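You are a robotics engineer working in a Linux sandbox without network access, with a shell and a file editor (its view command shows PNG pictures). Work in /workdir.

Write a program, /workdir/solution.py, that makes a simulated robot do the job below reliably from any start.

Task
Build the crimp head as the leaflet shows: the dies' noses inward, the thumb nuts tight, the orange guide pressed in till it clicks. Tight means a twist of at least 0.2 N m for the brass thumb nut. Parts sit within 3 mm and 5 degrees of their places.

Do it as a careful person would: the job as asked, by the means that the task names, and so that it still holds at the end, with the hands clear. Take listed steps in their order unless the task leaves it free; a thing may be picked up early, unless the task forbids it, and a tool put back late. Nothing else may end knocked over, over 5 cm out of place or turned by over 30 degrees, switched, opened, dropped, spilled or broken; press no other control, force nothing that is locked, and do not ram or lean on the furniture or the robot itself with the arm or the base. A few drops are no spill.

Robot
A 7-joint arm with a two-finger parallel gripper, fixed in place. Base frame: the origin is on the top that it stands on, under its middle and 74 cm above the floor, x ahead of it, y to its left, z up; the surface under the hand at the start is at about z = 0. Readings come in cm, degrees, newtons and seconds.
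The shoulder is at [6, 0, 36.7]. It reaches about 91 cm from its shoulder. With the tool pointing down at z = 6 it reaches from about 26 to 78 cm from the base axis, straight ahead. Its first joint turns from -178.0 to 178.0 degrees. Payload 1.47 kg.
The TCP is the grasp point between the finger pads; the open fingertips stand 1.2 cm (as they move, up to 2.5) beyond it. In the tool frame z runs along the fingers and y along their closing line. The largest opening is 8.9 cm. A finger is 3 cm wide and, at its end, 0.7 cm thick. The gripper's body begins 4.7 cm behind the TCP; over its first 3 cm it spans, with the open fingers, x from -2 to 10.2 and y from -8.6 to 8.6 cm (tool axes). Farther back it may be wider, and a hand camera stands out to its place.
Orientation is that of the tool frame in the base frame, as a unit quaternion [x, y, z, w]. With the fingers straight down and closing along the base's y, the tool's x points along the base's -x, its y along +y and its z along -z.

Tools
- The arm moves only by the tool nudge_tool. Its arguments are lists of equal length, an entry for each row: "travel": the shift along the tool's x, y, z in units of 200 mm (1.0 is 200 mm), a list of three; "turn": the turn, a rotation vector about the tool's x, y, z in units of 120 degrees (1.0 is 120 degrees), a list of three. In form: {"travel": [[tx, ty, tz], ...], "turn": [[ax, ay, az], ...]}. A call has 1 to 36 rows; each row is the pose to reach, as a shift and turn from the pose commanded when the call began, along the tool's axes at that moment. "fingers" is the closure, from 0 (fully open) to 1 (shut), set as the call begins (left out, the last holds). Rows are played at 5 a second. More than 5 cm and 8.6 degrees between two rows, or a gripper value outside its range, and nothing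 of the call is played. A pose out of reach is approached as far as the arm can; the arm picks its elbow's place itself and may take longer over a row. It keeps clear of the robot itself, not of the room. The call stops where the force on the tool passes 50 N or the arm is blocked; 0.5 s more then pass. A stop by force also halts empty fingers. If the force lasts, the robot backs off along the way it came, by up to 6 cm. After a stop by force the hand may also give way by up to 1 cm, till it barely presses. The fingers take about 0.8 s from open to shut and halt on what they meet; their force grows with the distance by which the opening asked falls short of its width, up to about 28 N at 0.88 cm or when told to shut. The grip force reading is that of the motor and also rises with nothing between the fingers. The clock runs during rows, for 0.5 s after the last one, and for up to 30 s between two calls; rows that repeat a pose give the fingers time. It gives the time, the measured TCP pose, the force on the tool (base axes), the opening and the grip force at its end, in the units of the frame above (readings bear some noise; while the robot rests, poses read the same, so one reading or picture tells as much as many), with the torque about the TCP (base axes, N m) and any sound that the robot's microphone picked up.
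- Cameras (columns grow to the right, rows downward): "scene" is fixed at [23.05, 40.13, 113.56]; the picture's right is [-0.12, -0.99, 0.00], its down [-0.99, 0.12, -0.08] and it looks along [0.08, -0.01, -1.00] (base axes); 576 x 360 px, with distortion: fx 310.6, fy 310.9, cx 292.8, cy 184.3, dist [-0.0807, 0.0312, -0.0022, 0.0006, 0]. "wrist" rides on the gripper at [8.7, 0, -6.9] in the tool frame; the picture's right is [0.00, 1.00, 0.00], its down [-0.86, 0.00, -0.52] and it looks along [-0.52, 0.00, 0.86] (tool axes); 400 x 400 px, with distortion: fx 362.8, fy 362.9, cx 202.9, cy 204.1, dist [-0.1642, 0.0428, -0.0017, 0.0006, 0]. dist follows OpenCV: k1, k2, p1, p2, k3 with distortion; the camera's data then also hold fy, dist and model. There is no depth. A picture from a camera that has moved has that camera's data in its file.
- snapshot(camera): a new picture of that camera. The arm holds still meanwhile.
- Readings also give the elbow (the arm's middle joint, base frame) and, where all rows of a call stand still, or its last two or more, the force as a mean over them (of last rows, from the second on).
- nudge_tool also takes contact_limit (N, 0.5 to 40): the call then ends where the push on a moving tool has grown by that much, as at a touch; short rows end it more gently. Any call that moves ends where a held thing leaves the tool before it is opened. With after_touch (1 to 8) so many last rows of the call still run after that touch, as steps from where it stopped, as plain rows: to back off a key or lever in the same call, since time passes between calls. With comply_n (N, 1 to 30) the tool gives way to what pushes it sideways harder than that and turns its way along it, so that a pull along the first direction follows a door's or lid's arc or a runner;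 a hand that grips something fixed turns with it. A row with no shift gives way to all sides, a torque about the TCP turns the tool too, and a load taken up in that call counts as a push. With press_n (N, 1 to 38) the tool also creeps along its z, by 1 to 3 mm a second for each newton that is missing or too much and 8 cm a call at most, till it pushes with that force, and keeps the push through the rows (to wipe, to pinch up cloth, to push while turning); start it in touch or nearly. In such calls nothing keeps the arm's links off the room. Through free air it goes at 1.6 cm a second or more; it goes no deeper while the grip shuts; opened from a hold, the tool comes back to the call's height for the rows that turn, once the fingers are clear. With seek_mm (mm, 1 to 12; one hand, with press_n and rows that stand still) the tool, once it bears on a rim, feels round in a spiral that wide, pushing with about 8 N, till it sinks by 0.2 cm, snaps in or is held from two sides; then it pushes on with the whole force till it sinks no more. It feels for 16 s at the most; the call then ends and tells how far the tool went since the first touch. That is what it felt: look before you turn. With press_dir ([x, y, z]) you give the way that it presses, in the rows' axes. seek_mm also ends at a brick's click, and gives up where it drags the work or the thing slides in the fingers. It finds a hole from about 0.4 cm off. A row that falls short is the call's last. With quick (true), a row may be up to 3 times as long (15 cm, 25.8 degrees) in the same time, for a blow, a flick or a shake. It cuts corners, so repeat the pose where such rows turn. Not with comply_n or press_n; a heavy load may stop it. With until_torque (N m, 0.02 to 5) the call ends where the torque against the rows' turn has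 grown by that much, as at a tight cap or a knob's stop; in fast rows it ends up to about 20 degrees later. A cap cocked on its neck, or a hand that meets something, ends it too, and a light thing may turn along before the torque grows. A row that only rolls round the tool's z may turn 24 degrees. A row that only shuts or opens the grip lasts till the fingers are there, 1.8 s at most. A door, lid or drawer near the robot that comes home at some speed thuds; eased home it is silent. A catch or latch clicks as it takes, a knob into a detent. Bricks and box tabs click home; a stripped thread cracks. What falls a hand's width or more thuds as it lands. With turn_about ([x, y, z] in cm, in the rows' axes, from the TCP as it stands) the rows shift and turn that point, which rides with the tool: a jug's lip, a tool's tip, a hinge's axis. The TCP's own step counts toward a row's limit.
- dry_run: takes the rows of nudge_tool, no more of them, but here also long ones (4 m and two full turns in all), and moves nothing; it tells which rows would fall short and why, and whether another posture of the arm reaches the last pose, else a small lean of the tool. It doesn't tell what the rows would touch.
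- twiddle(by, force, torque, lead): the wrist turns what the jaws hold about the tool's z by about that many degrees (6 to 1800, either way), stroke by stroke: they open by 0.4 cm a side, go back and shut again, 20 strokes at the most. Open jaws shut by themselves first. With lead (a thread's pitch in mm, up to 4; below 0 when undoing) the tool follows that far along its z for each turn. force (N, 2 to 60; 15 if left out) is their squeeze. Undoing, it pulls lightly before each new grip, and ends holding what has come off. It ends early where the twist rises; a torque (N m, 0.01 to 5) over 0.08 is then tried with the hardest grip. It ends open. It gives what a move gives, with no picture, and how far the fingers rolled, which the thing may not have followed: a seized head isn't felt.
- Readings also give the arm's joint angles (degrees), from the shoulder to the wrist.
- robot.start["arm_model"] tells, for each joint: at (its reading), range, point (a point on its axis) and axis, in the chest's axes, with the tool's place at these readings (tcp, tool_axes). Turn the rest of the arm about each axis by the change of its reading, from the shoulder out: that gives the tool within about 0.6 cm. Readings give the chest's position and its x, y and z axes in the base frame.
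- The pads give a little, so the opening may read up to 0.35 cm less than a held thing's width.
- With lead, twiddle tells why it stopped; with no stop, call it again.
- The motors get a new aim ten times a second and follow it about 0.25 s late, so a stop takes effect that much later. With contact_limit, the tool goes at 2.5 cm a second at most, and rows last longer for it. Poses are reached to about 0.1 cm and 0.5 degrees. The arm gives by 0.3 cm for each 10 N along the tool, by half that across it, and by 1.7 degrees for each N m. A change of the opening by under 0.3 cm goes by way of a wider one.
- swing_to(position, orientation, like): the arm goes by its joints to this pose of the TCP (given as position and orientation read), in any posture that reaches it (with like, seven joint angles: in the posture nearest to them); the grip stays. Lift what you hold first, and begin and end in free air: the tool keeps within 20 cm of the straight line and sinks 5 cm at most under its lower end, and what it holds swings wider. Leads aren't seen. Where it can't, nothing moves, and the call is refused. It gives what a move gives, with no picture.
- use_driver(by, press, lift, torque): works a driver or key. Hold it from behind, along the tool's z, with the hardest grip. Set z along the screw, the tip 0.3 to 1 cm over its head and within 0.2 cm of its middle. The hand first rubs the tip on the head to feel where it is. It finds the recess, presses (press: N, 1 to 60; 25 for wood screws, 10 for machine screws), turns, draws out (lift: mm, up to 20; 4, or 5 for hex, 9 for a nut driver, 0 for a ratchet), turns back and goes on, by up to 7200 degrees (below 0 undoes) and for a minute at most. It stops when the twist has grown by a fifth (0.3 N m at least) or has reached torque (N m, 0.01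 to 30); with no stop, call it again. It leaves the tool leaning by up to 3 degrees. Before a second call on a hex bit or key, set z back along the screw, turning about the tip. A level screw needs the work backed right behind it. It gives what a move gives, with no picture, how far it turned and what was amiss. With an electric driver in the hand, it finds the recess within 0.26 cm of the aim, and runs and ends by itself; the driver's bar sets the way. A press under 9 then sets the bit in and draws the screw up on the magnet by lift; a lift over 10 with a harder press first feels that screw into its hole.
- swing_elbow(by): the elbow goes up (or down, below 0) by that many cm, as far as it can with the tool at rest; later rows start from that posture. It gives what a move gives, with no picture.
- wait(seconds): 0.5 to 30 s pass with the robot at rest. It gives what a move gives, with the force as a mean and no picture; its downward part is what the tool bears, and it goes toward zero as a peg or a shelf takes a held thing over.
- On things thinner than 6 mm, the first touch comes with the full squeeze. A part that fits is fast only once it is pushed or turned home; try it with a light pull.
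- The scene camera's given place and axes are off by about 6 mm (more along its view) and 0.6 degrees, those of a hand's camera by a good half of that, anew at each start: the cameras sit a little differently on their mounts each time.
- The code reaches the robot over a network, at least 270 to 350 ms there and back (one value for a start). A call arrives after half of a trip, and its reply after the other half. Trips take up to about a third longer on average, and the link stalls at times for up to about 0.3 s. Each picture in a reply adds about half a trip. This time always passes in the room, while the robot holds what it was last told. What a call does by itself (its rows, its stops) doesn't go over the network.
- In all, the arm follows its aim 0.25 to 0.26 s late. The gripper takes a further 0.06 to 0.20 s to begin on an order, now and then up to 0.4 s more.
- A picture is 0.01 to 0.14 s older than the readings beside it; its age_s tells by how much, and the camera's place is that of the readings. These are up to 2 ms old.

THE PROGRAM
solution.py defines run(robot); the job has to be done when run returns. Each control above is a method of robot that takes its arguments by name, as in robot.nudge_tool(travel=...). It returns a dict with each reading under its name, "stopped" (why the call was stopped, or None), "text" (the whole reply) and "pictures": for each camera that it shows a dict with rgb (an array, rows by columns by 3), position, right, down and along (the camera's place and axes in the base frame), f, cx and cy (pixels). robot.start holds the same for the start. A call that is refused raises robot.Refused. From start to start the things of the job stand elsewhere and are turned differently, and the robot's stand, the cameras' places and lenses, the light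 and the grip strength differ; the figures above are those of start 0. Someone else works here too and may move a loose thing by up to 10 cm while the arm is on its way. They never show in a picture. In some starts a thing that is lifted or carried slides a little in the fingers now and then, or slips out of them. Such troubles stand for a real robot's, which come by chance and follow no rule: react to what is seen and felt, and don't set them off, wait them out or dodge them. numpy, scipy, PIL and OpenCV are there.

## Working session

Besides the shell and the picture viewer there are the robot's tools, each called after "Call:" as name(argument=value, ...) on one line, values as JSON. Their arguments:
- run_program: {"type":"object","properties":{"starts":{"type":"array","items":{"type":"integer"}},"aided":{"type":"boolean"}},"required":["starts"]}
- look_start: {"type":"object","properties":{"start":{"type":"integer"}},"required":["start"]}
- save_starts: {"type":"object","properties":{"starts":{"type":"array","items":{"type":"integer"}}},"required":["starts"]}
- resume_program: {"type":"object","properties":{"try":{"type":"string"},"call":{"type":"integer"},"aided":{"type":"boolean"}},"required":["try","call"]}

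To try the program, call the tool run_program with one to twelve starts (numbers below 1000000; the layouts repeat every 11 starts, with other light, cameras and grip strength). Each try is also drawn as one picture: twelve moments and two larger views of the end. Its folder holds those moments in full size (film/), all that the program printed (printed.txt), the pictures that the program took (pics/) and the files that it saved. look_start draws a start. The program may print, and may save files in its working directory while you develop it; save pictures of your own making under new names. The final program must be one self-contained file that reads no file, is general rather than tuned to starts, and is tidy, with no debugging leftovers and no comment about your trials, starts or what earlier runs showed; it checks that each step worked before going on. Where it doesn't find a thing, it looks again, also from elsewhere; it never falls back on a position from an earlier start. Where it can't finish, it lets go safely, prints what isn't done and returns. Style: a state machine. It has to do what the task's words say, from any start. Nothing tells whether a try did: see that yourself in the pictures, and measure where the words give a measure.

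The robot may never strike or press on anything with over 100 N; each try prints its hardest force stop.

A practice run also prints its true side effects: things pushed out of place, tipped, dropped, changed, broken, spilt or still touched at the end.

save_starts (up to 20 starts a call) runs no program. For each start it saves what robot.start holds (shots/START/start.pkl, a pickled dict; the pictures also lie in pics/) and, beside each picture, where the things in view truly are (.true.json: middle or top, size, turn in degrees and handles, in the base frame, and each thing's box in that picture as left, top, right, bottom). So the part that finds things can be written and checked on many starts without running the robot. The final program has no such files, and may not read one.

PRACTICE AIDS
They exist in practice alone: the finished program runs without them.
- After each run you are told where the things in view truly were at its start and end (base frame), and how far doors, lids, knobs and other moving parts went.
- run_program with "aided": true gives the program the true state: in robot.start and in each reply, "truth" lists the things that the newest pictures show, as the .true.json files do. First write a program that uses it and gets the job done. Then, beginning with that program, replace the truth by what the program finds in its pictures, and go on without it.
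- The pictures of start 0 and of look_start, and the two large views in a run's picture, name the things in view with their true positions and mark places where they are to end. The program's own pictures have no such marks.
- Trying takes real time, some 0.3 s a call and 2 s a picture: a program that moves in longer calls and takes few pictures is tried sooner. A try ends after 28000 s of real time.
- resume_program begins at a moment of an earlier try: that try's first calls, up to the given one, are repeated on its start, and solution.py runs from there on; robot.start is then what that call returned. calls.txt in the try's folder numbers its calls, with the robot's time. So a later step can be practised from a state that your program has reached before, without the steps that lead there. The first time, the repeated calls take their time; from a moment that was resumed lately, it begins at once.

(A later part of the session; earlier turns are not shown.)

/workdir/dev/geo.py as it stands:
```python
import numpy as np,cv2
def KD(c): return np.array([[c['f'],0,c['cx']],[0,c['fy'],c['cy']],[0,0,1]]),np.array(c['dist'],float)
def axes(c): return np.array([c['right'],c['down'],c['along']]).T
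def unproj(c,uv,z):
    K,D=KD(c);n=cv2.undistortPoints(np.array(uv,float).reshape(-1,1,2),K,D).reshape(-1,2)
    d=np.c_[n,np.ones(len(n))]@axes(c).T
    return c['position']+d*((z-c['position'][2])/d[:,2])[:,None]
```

View /workdir/view/a.png

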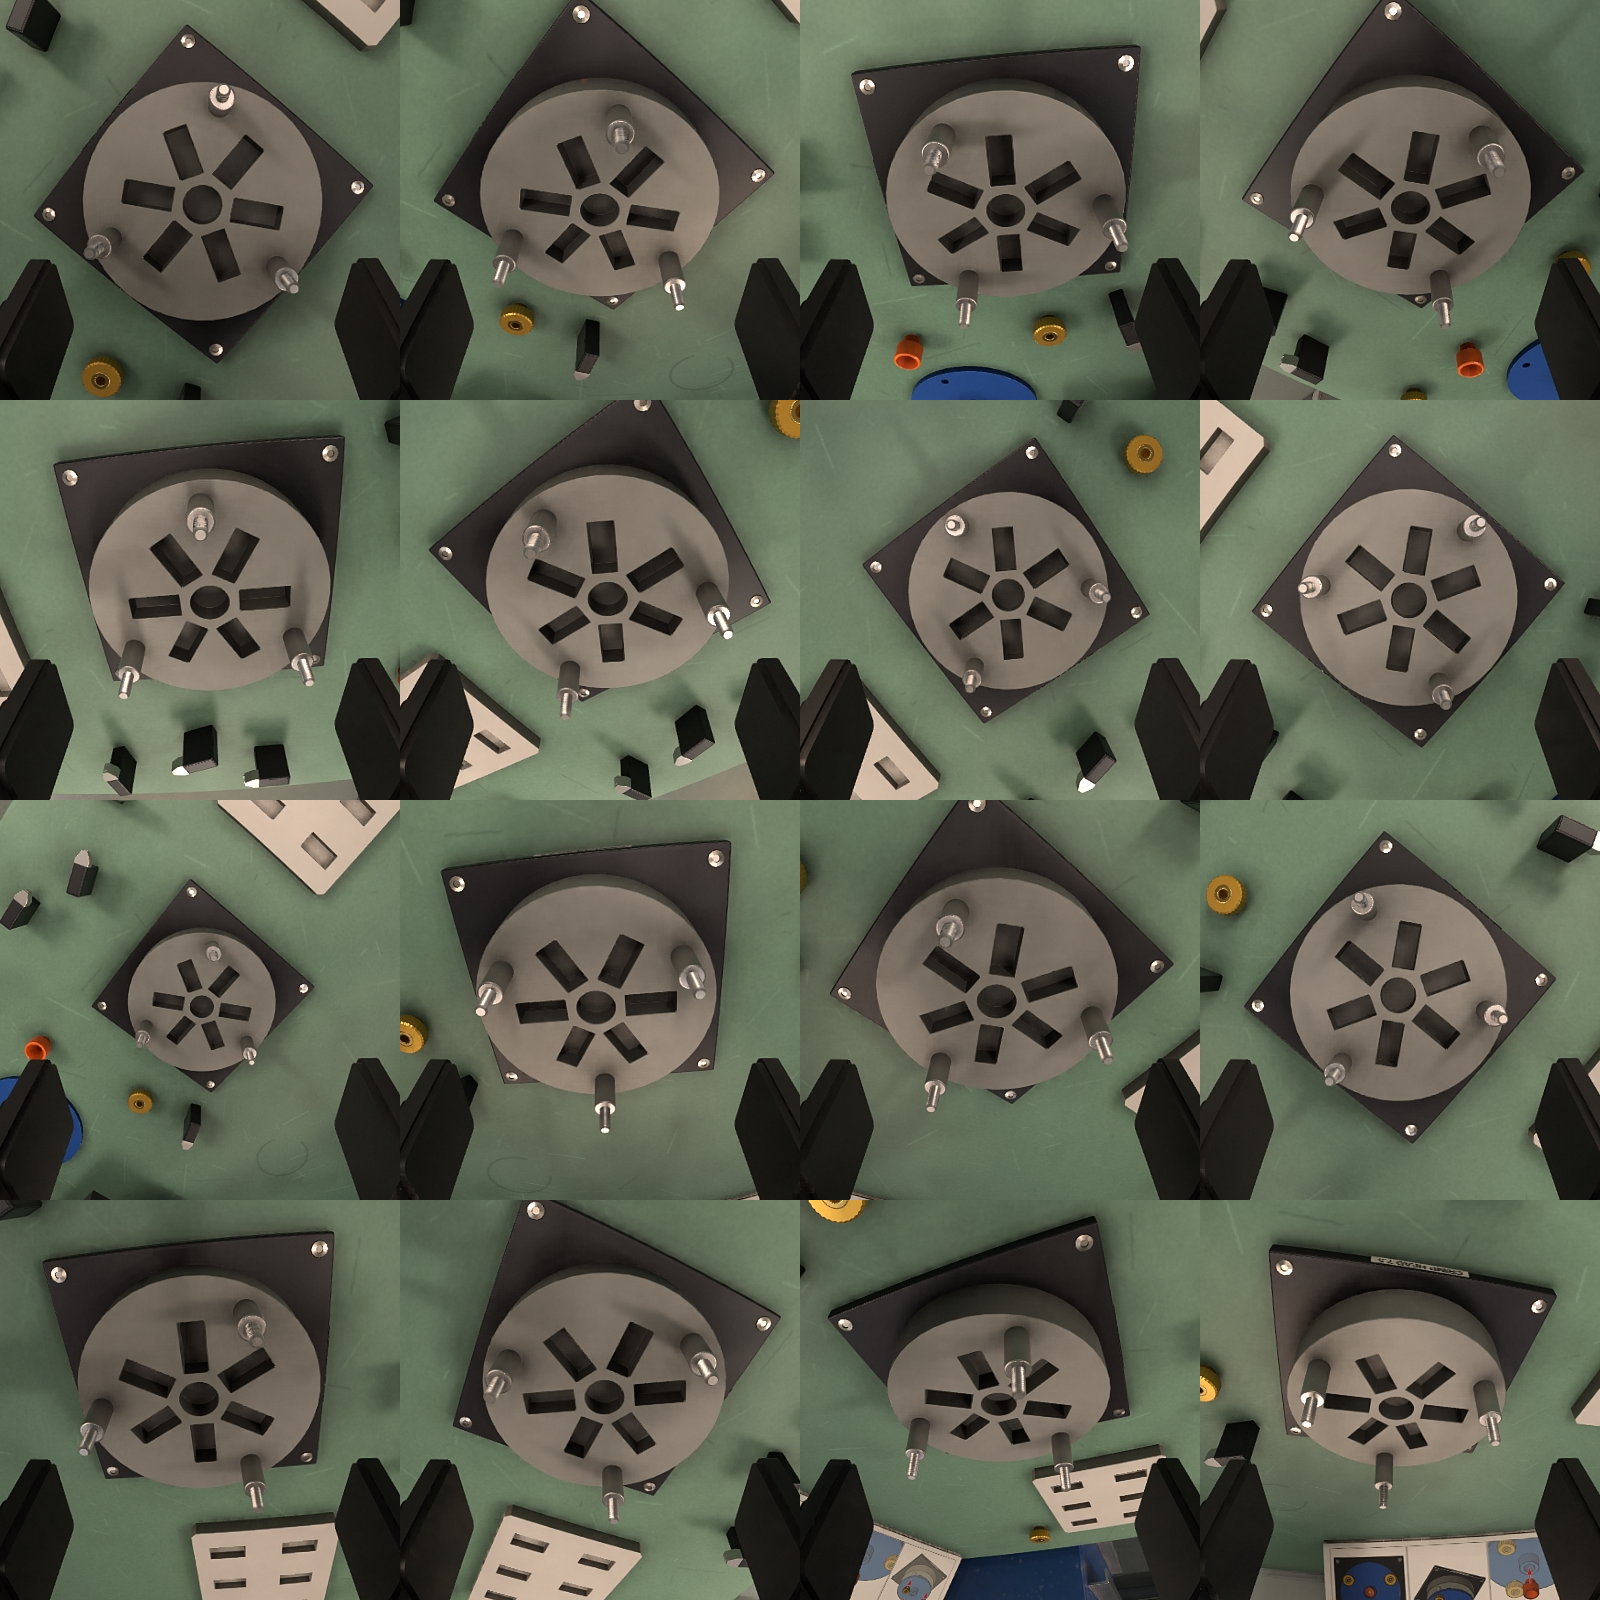

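View /workdir/view/b.png

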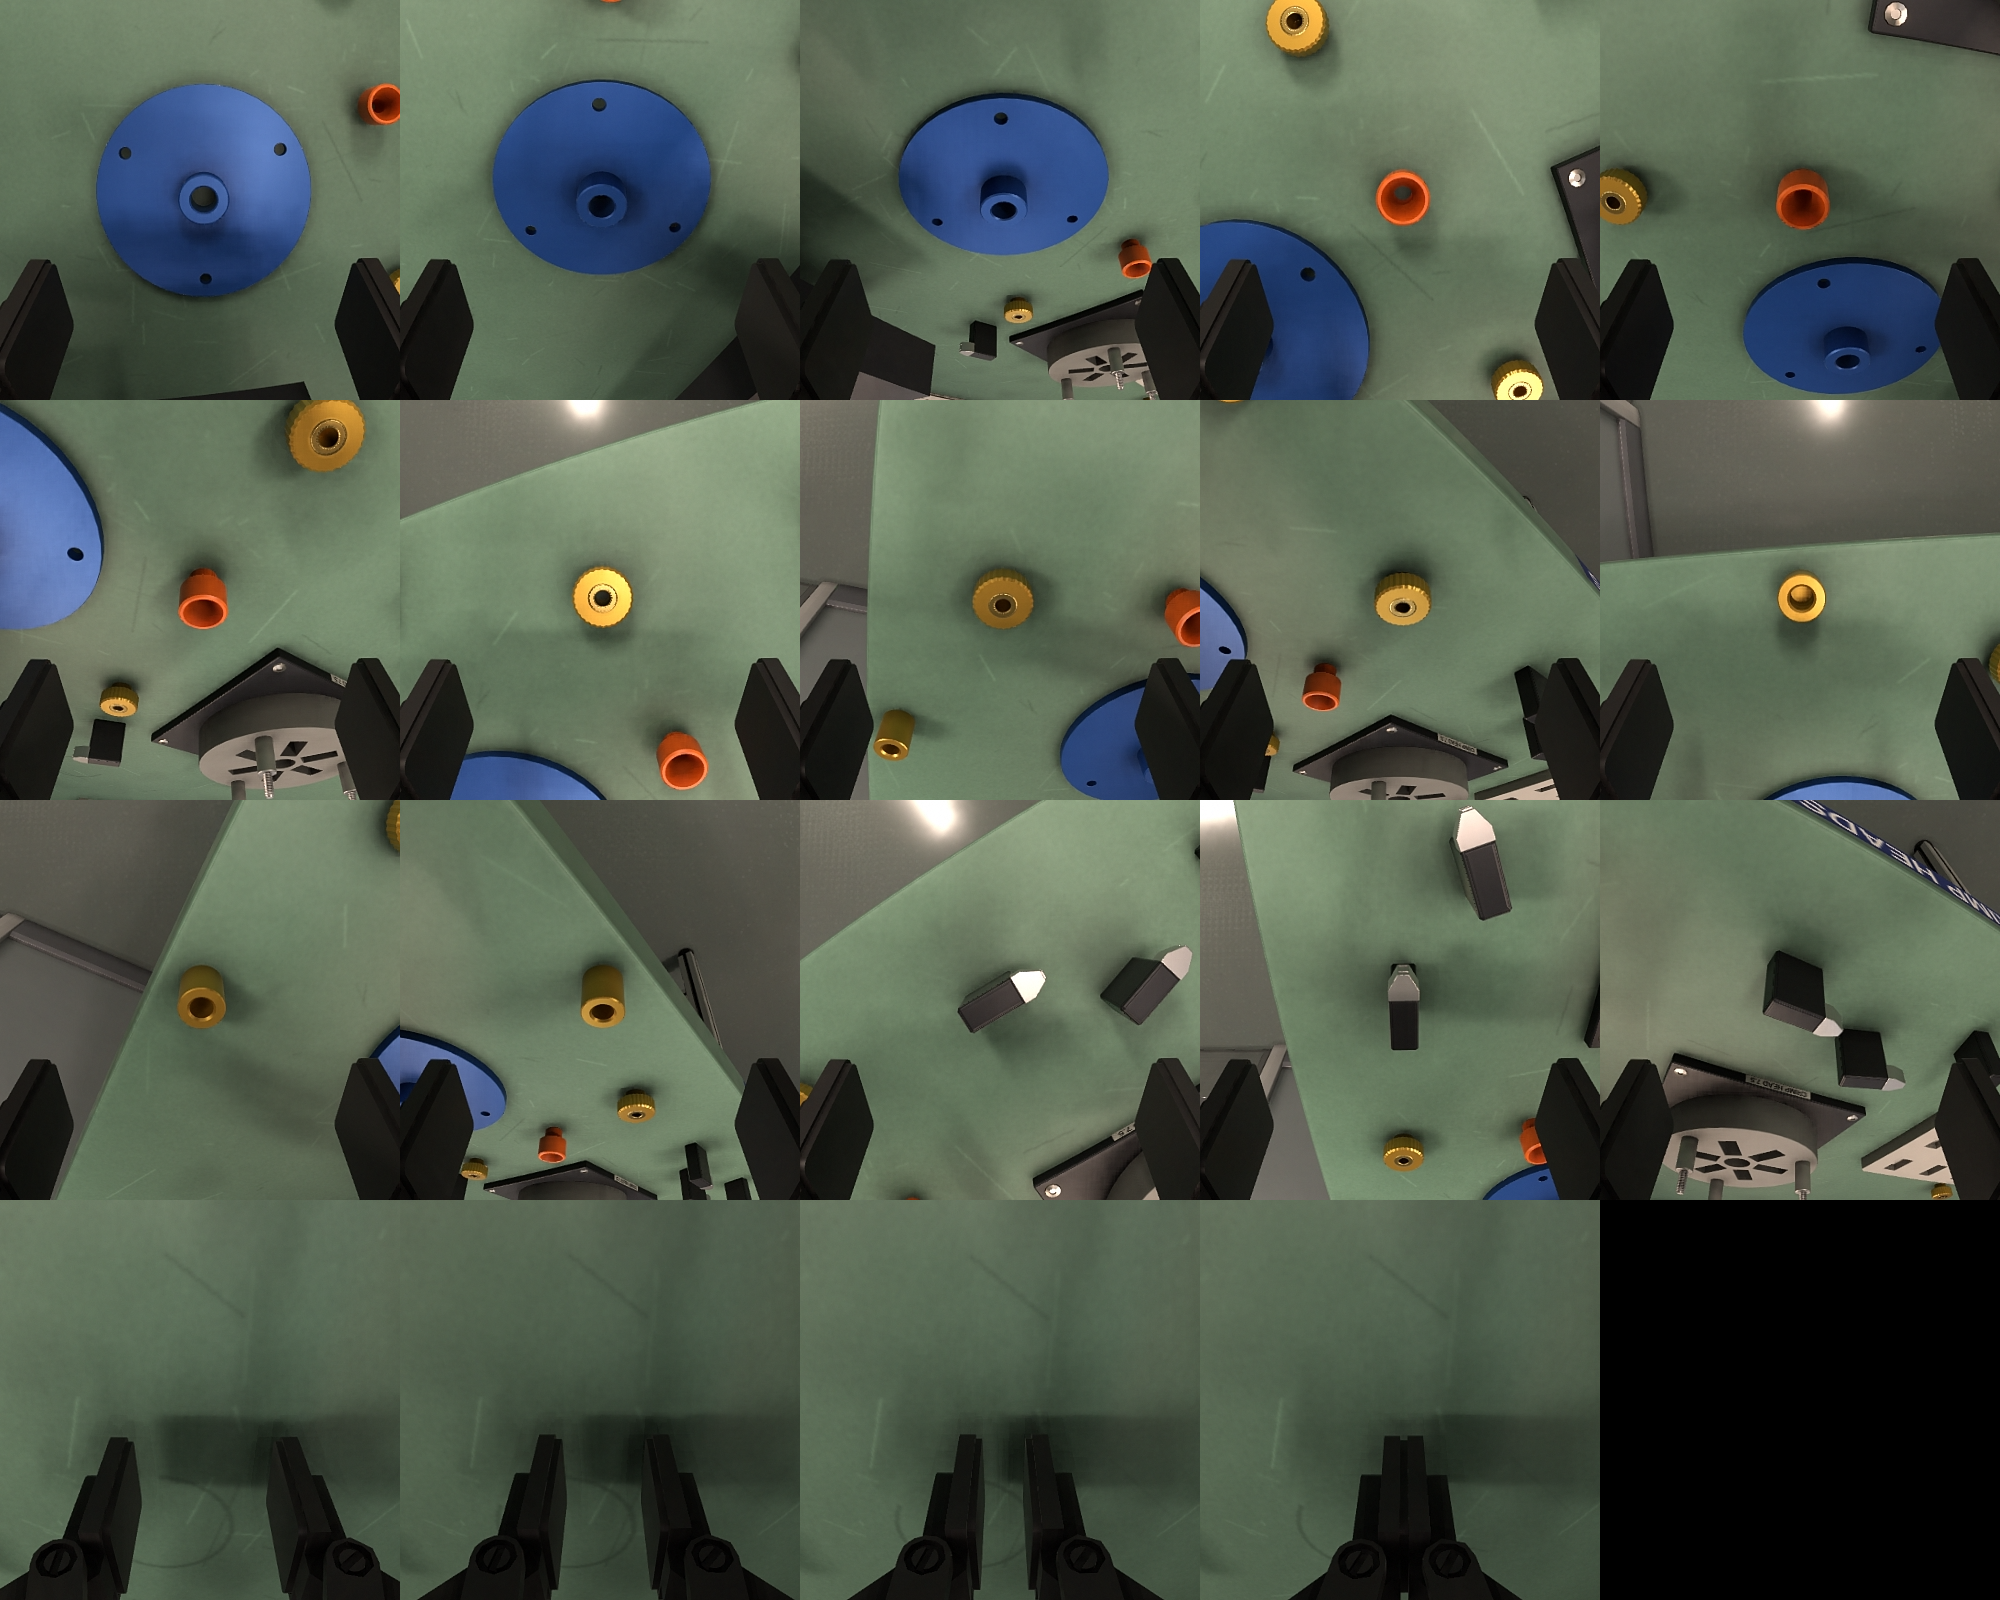

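```bash
cd /workdir; cat > dev/ba.py <<'E'
import numpy as np,cv2,pickle,sys
from scipy.optimize import least_squares
from scipy.ndimage import map_coordinates,gaussian_filter
from scipy.spatial.transform import Rotation as Rot
np.set_printoptions(precision=3,suppress=True,linewidth=150)
def load(p):
    r=pickle.load(open(p,'rb'));w=r['pictures']['wrist'];w['C']=Rot.from_matrix(np.array([w['right'],w['down'],w['along']]).T).as_matrix();w['last']=r.get('last');w['cmd']=r.get('cmd')
    w['g']=gaussian_filter((w['rgb'].astype(float).mean(2)/255)**2.2,.5);return w
def proj(w,P,he,df=0):
    C=w['C']@Rot.from_rotvec(he[3:6]).as_matrix();c=w['position']+w['C']@he[:3]
    q=(P-c)@C;x=q[:,0]/q[:,2];y=q[:,1]/q[:,2];k1,k2,p1,p2,_=w['dist'];r=x*x+y*y;s=1+k1*r+k2*r*r
    return np.c_[w['f']*(1+df)*(x*s+2*p1*x*y+p2*(r+2*x*x))+w['cx'],w['fy']*(1+df)*(y*s+p1*(r+2*y*y)+2*p2*x*y)+w['cy']]
def Rz(a): return Rot.from_euler('z',a).as_matrix()
def model(g):
    x,y,z,yaw,r0,r1,hw,rb,rd=g[:9];P=[];N=[]
    for k in range(6):
        p=[];n=[]
        for t in np.linspace(.12,.88,8):
            for s in(-1,1): p.append([r0+(r1-r0)*t,s*hw,0]);n.append([0,s,0])
        for t in np.linspace(-.7,.7,4):
            p.append([r0,t*hw,0]);n.append([-1,0,0]);p.append([r1,t*hw,0]);n.append([1,0,0])
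        R=Rz(yaw+k*np.pi/3);P+=list(np.array(p)@R.T);N+=list(np.array(n)@R.T)
    for a in np.linspace(0,2*np.pi,24,endpoint=False):
        u=np.array([np.cos(a),np.sin(a),0]);P.append(u*rb);N.append(u)
    for a in np.linspace(0,2*np.pi,72,endpoint=False):
        u=np.array([np.cos(a),np.sin(a),0]);P.append(u*rd);N.append(-u)
    return np.array(P)+[x,y,z],np.array(N)
def measure(w,P,N,he,rng):
    uv=proj(w,P,he);T=np.cross(N,[0,0,1]);t=proj(w,P+.01*T,he)-uv;t/=np.linalg.norm(t,axis=1)[:,None];n=np.c_[-t[:,1],t[:,0]]
    n*=np.sign(((proj(w,P+.01*N,he)-uv)*n).sum(1))[:,None]
    s=np.arange(-rng,rng+.01,.25);pr=0
    for o in(-1,0,1):
        xy=uv[:,None]+n[:,None]*s[None,:,None]+o*t[:,None];pr=pr+map_coordinates(w['g'],[xy[...,1],xy[...,0]],order=3,mode='nearest')
    d=pr[:,4:]-pr[:,:-4];s=s[2:-2];i=np.clip(d.argmax(1),1,len(s)-2);k=np.arange(len(i));a,b,c=d[k,i-1],d[k,i],d[k,i+1]
    off=s[i]+.25*np.clip((a-c)/(2*(a-2*b+c)-1e-12),-1,1);ok=(b/pr.max(1)>.15)&(i>1)&(i<len(s)-2)
    return uv+n*off[:,None],n,ok
if __name__=='__main__':
    W=[load(f'runs/004_start0/h{i}.pkl') for i in range(16)]
    g=np.array([35.4,25.1,2.6,0.05,1.35,4.1,.68,1.05,6.4]);he=np.zeros(6)
    best=max((sum(np.sum(measure(w,*model(np.r_[g[0]+dx,g[1]+dy,g[2],a,g[4:]]),he,3)[2]) for w in W[:1]),a,dx,dy) for a in np.radians(np.arange(-30,30,3)) for dx in(-.3,0,.3) for dy in(-.3,0,.3));print(best);g[3]=best[1]
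    for it,rng in enumerate([9,7,5,3,2,2]):
        P,N=model(g);M=[measure(w,P,N,he,rng) for w in W]
        def res(v,df=0):
            P,_=model(v[:9]);return np.concatenate([((proj(w,P,v[9:15],v[15] if len(v)>15 else 0)-m[0])*m[1]).sum(1)[m[2]] for w,m in zip(W,M)])
        r=least_squares(res,np.r_[g,he],loss='cauchy',f_scale=rng/6);g=r.x[:9];he=r.x[9:];print(g,he[:3],np.degrees(he[3:]),np.median(abs(r.fun)),len(r.fun))
    r2=least_squares(res,np.r_[g,he,0],loss='cauchy',f_scale=.3);print(r2.x)
    P,N=model(g)
    for w,m in zip(W,M):
        f=lambda v:((proj(w,P+[v[0],v[1],0],he)-m[0])*m[1]).sum(1)[m[2]]
        r=least_squares(f,[0,0],loss='cauchy',f_scale=.3)
        R=Rot.from_quat(w['last']['orientation']).as_matrix()
        print(r.x*10,np.median(abs(r.fun)).round(2),w['C'].T@(w['last']['position']-w['position']),Rot.from_matrix(R.T@w['C']).as_rotvec(degrees=True))
    pickle.dump((g,he),open('dev/ba0.pkl','wb'))
    A=np.vstack([np.hstack([w['C'],np.eye(3)]) for w in W]);b=np.concatenate([w['last']['position']-w['position'] for w in W]);x=np.linalg.lstsq(A,b,rcond=None)[0];print(x,np.std(A@x-b))
E
python3 dev/ba.py
```

```text
(np.int64(123), np.float64(0.0), 0, 0)
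[35.108 24.928  3.342 -0.005  1.544  4.266  0.665  1.015  6.366] [0.027 0.336 0.108] [-0.203 -0.083  0.443] 0.1818407910181572 3176
[35.104 24.926  3.355 -0.004  1.549  4.284  0.669  1.05   6.396] [0.028 0.334 0.026] [-0.228 -0.086  0.436] 0.160397681345271 3743
[35.104 24.926  3.356 -0.004  1.549  4.284  0.669  1.05   6.396] [0.028 0.334 0.027] [-0.229 -0.086  0.442] 0.1606604555852122 3741
[35.104 24.926  3.355 -0.004  1.549  4.284  0.669  1.05   6.396] [0.027 0.334 0.026] [-0.229 -0.084  0.434] 0.15907286394136555 3724
[35.104 24.926  3.355 -0.004  1.549  4.284  0.669  1.05   6.396] [0.027 0.334 0.028] [-0.228 -0.083  0.423] 0.15866966167779087 3717
[35.104 24.926  3.355 -0.004  1.549  4.284  0.668  1.05   6.396] [0.027 0.334 0.028] [-0.228 -0.083  0.423] 0.1583778528749419 3717
[35.102 24.925  3.365 -0.004  1.56   4.315  0.673  1.058  6.442  0.028  0.34   0.015 -0.004 -0.001  0.008 -0.007]
[0.001 0.046] 0.09 [-0.096  3.873 10.342] [-24.447 -24.38   87.549]
[ 0.002 -0.116] 0.11 [-0.112  3.908 10.429] [-24.368 -24.454  87.565]
[0.097 0.005] 0.12 [-0.039  3.969 10.412] [-24.431 -24.331  87.524]
[0.058 0.125] 0.12 [ 0.072  3.94  10.473] [-24.336 -24.385  87.534]
[-0.058 -0.042] 0.1 [ 0.065  3.928 10.394] [-24.299 -24.361  87.556]
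[ 0.077 -0.057] 0.11 [ 0.128  3.829 10.39 ] [-24.343 -24.295  87.533]
[-0.189 -0.138] 0.09 [ 0.129  3.852 10.372] [-24.317 -24.322  87.635]
[-0.062  0.227] 0.1 [ 0.06   3.935 10.377] [-24.39  -24.383  87.598]
[-0.037 -0.013] 0.08 [-0.115  3.905 10.42 ] [-24.391 -24.49   87.615]
[-0.001  0.005] 0.11 [-0.055  3.831 10.365] [-24.42  -24.369  87.628]
[ 0.157 -0.002] 0.08 [-0.046  3.746 10.311] [-24.382 -24.451  87.614]
[-0.053 -0.08 ] 0.09 [-0.039  3.729 10.393] [-24.413 -24.452  87.542]
[-0.1   0.14] 0.09 [ 0.045  3.761 10.321] [-24.265 -24.434  87.604]
[ 0.007 -0.048] 0.11 [ 0.101  3.795 10.317] [-24.271 -24.326  87.582]
[-0.117  0.144] 0.1 [ 0.006  3.777 10.292] [-24.35  -24.305  87.614]
[ 0.105 -0.336] 0.12 [-0.109  3.791 10.339] [-24.4   -24.313  87.535]
[ 0.005  3.84  10.407 -0.106  0.054  0.03 ] 0.01910515080415229
```

```bash
cd /workdir; cat > dev/rect.py <<'E'
import sys;sys.path.insert(0,'dev')
from ba import *
g,he=pickle.load(open('dev/ba0.pkl','rb'))
def rect(w,o,u,v,ur,vr,s=.01,grid=.5,he=he):
    U,V=np.meshgrid(np.arange(ur[0],ur[1],s),np.arange(vr[1],vr[0],-s));P=np.array(o)+U.reshape(-1,1)*np.array(u)+V.reshape(-1,1)*np.array(v)
    uv=proj(w,P,he).reshape(*U.shape,2).astype(np.float32);im=cv2.remap(w['rgb'][:,:,::-1].copy(),uv[...,0],uv[...,1],cv2.INTER_CUBIC)
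    im=np.clip(255*(im/255.)**.7,0,255).astype(np.uint8)
    for a in np.arange(np.ceil(ur[0]/grid)*grid,ur[1],grid):
        x=int(round((a-ur[0])/s));im[::4,min(x,im.shape[1]-1)]=(255,255,0);cv2.putText(im,'%g'%a,(x+2,12),0,.4,(255,255,255))
    for a in np.arange(np.ceil(vr[0]/grid)*grid,vr[1],grid):
        y=min(int(round((vr[1]-a)/s)),im.shape[0]-1);im[y,::4]=(255,255,0);cv2.putText(im,'%g'%a,(0,y-2),0,.4,(255,255,255))
    return im
def side(w,o,ur,vr,**k):
    d=np.array(o)-w['position'];u=np.array([d[1],-d[0],0]);u/=np.linalg.norm(u);return rect(w,o,u,[0,0,1],ur,vr,**k)
if __name__=='__main__':
    L=lambda n:load(f'runs/004_start0/{n}.pkl')
    a=np.radians(179);u=np.array([np.cos(a),np.sin(a),0]);v=np.array([-np.sin(a),np.cos(a),0]);Z=np.array([0,0,1]);d=np.array([31.7,42.3,0])
    sq=((-2.5,2.5),(-2.5,2.5));sv=((-2.5,2.5),(-1,4))
    ims=[rect(L('die0'),d+3.4*Z,u,v,*sq),rect(L('die2'),d-.6*v,u,Z,*sv),rect(L('die1'),d+3.4*Z,u,v,*sq),rect(L('h4'),d+.6*v,u,Z,*sv)]
    X=[1,0,0];Y=[0,1,0]
    ims+=[rect(L('guide0'),[20.7,34.2,2.4],X,Y,*sq),side(L('nut2'),[20.7,34.2,0],*sv),rect(L('nut0'),[19.5,42.7,1.6],X,Y,*sq),side(L('nut2'),[19.5,42.7,0],*sv)]
    H=g[:3]
    st=lambda k:np.array([H[0]+5.2*np.cos(g[3]+np.radians(k)),H[1]+5.2*np.sin(g[3]+np.radians(k)),0])
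    ims+=[rect(L('bush0'),[9.3,46.9,2.3],X,Y,*sq),rect(L('cover0'),[10.1,30.3,2.2],X,Y,*sq),side(L('h15'),st(-90),(-2.5,2.5),(3,8)),side(L('h14'),st(30),(-2.5,2.5),(3,8))]
    cv2.imwrite('view/a.png',np.vstack([np.hstack(ims[i*4:i*4+4]) for i in range(3)]))
E
python3 dev/rect.py
```

```text
(no output)
```

View /workdir/view/a.png

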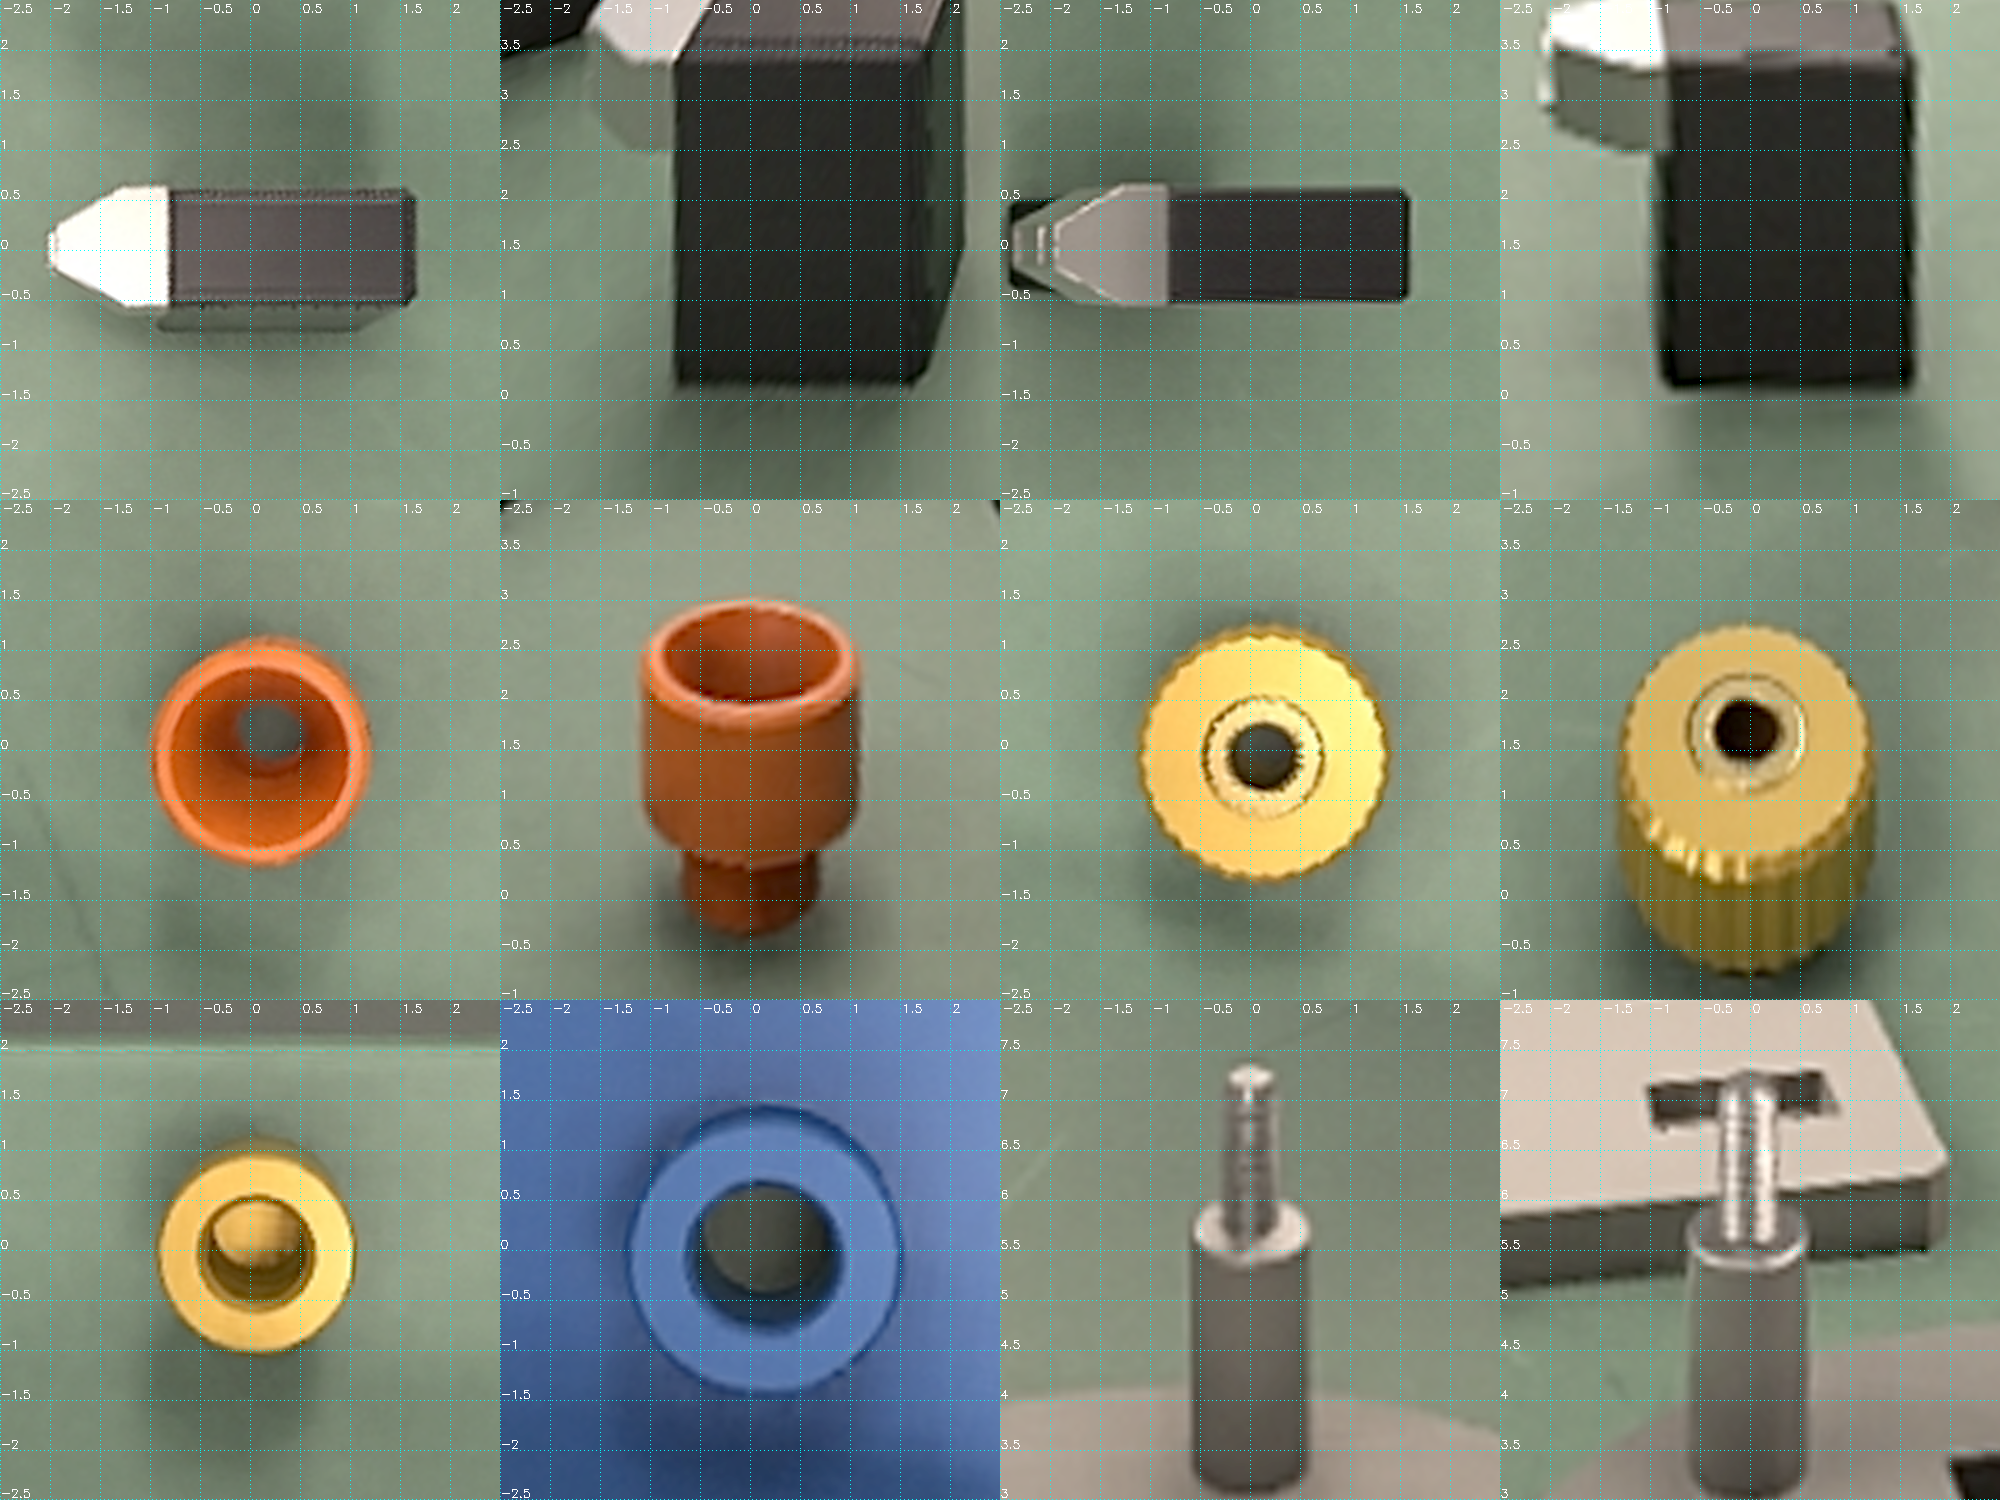

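```bash
cd /workdir; cat > dev/rect2.py <<'E'
import sys;sys.path.insert(0,'dev')
from rect import *
L=lambda n:load(f'runs/004_start0/{n}.pkl')
# circles: joint fit of centre, height, radius over several views
def circle(W,c,r,sign,free=(0,1,2,3),rngs=(5,3,2,2),sel=None):
    v=np.r_[c,r];a=np.linspace(0,2*np.pi,60,endpoint=False);U=np.c_[np.cos(a),np.sin(a),0*a];free=list(free)
    for rng in rngs:
        M=[measure(w,v[:3]+v[3]*U,U*sign,he,rng) for w in W]
        if sel is not None: M=[(m[0],m[1],m[2]&(sel*(U@(w['position']-v[:3]))>0)) for w,m in zip(W,M)]
        def res(x):
            u=v.copy();u[free]=x;return np.concatenate([((proj(w,u[:3]+u[3]*U,he)-m[0])*m[1]).sum(1)[m[2]] for w,m in zip(W,M)])
        r=least_squares(res,v[free],loss='cauchy',f_scale=rng/6);v[free]=r.x
    return v,np.median(abs(r.fun)).round(2),len(r.fun)
W=[L('cover%d'%i) for i in range(3)]
for w in W: w['g']=gaussian_filter((w['rgb'][...,2].astype(float)/255)**2.2,.5)
print('bore',circle(W,[10.2,30.25,2.2],.75,1))
from geo import unproj
for uv in [(125,153),(280,149),(205,279)]:
    p=unproj(W[0],[uv],.6)[0]+W[0]['C']@he[:3]*[1,1,0];h=circle(W,p,.38,1,rngs=(6,4,3,2));d=h[0][:2]-[10.2,30.24];print('hole',h,np.hypot(*d),np.degrees(np.arctan2(d[1],d[0])))
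for w in W: w['g']=gaussian_filter(np.clip(w['rgb'][...,2].astype(float)-w['rgb'][...,1],0,99),.5)
print('far rim',circle(W,[10.2,30.24,.6],6.4,-1,sel=-1));print('near rim',circle(W,[10.2,30.24,0],6.4,-1,sel=1))
W=[L('h%d'%i) for i in range(16)]
# stud tops and plate corners by hand-picked pixels
def tri(obs):
    A=np.zeros((3,3));b=np.zeros(3)
    for i,uv in obs:
        w=W[i];K=np.array([[w['f'],0,w['cx']],[0,w['fy'],w['cy']],[0,0,1]]);n=cv2.undistortPoints(np.array([[uv]],float),K,w['dist'])[0,0]
        d=w['C']@Rot.from_rotvec(he[3:]).as_matrix()@np.r_[n,1];d/=np.linalg.norm(d);Q=np.eye(3)-np.outer(d,d);A+=Q;b+=Q@(w['position']+w['C']@he[:3])
    return np.linalg.solve(A,b)
ims=[]
for i in(0,7,11):
    ims.append(np.hstack([rect(W[i],[g[0]+5.2*np.cos(g[3]+np.radians(k)),g[1]+5.2*np.sin(g[3]+np.radians(k)),z],[1,0,0],[0,1,0],(-1,1),(-1,1),s=.008) for k in(30,150,270) for z in(5.65,7.25)]))
a=np.vstack(ims)
b=np.vstack([rect(W[i],[g[0]+7,g[1]+7,.6],[1,0,0],[0,1,0],(-1,1),(-1,1),s=.008) for i in(0,7,4)])
# fingers in the tool frame
from lib1 import CAM_R
f=[]
for n,o,u,v,ur,vr in[('f100',[1.5,0,0],[0,1,0],[0,0,-1],(-3.5,3.5),(-3,3)),('f100',[0.8,0,0],[0,1,0],[0,0,-1],(-3.5,3.5),(-3,3)),('h4',[0,4.44,0],[1,0,0],[0,0,-1],(-3.5,3.5),(-3,3))]:
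    w=L(n);w['C']=CAM_R;w['position']=np.array([8.665,0,-6.925]);w['rgb']=np.clip(w['rgb']*3.,0,255).astype(np.uint8);f.append(cv2.resize(rect(w,o,u,v,ur,vr,s=.012),(583,500)))
f=np.hstack(f+[np.zeros((500,1,3),np.uint8)])
cv2.imwrite('view/a.png',np.vstack([np.hstack([a,b]),f]))
E
python3 dev/rect2.py
```

```text
bore (array([10.24 , 30.218,  2.16 ,  0.799]), np.float64(0.11), 144)
hole (array([ 6.039, 33.331,  0.512,  0.372]), np.float64(0.12), 180) 5.18340333986327 143.38736755442332
hole (array([15.047, 32.301,  0.523,  0.376]), np.float64(0.14), 180) 5.266795847765308 23.03535211648149
hole (array([ 9.641, 25.02 ,  0.519,  0.37 ]), np.float64(0.11), 180) 5.249521464557016 -96.11465819916523
far rim (array([10.243, 30.215,  0.483,  6.421]), np.float64(0.12), 90)
near rim (array([10.245, 30.22 ,  0.482,  6.411]), np.float64(0.18), 90)
```

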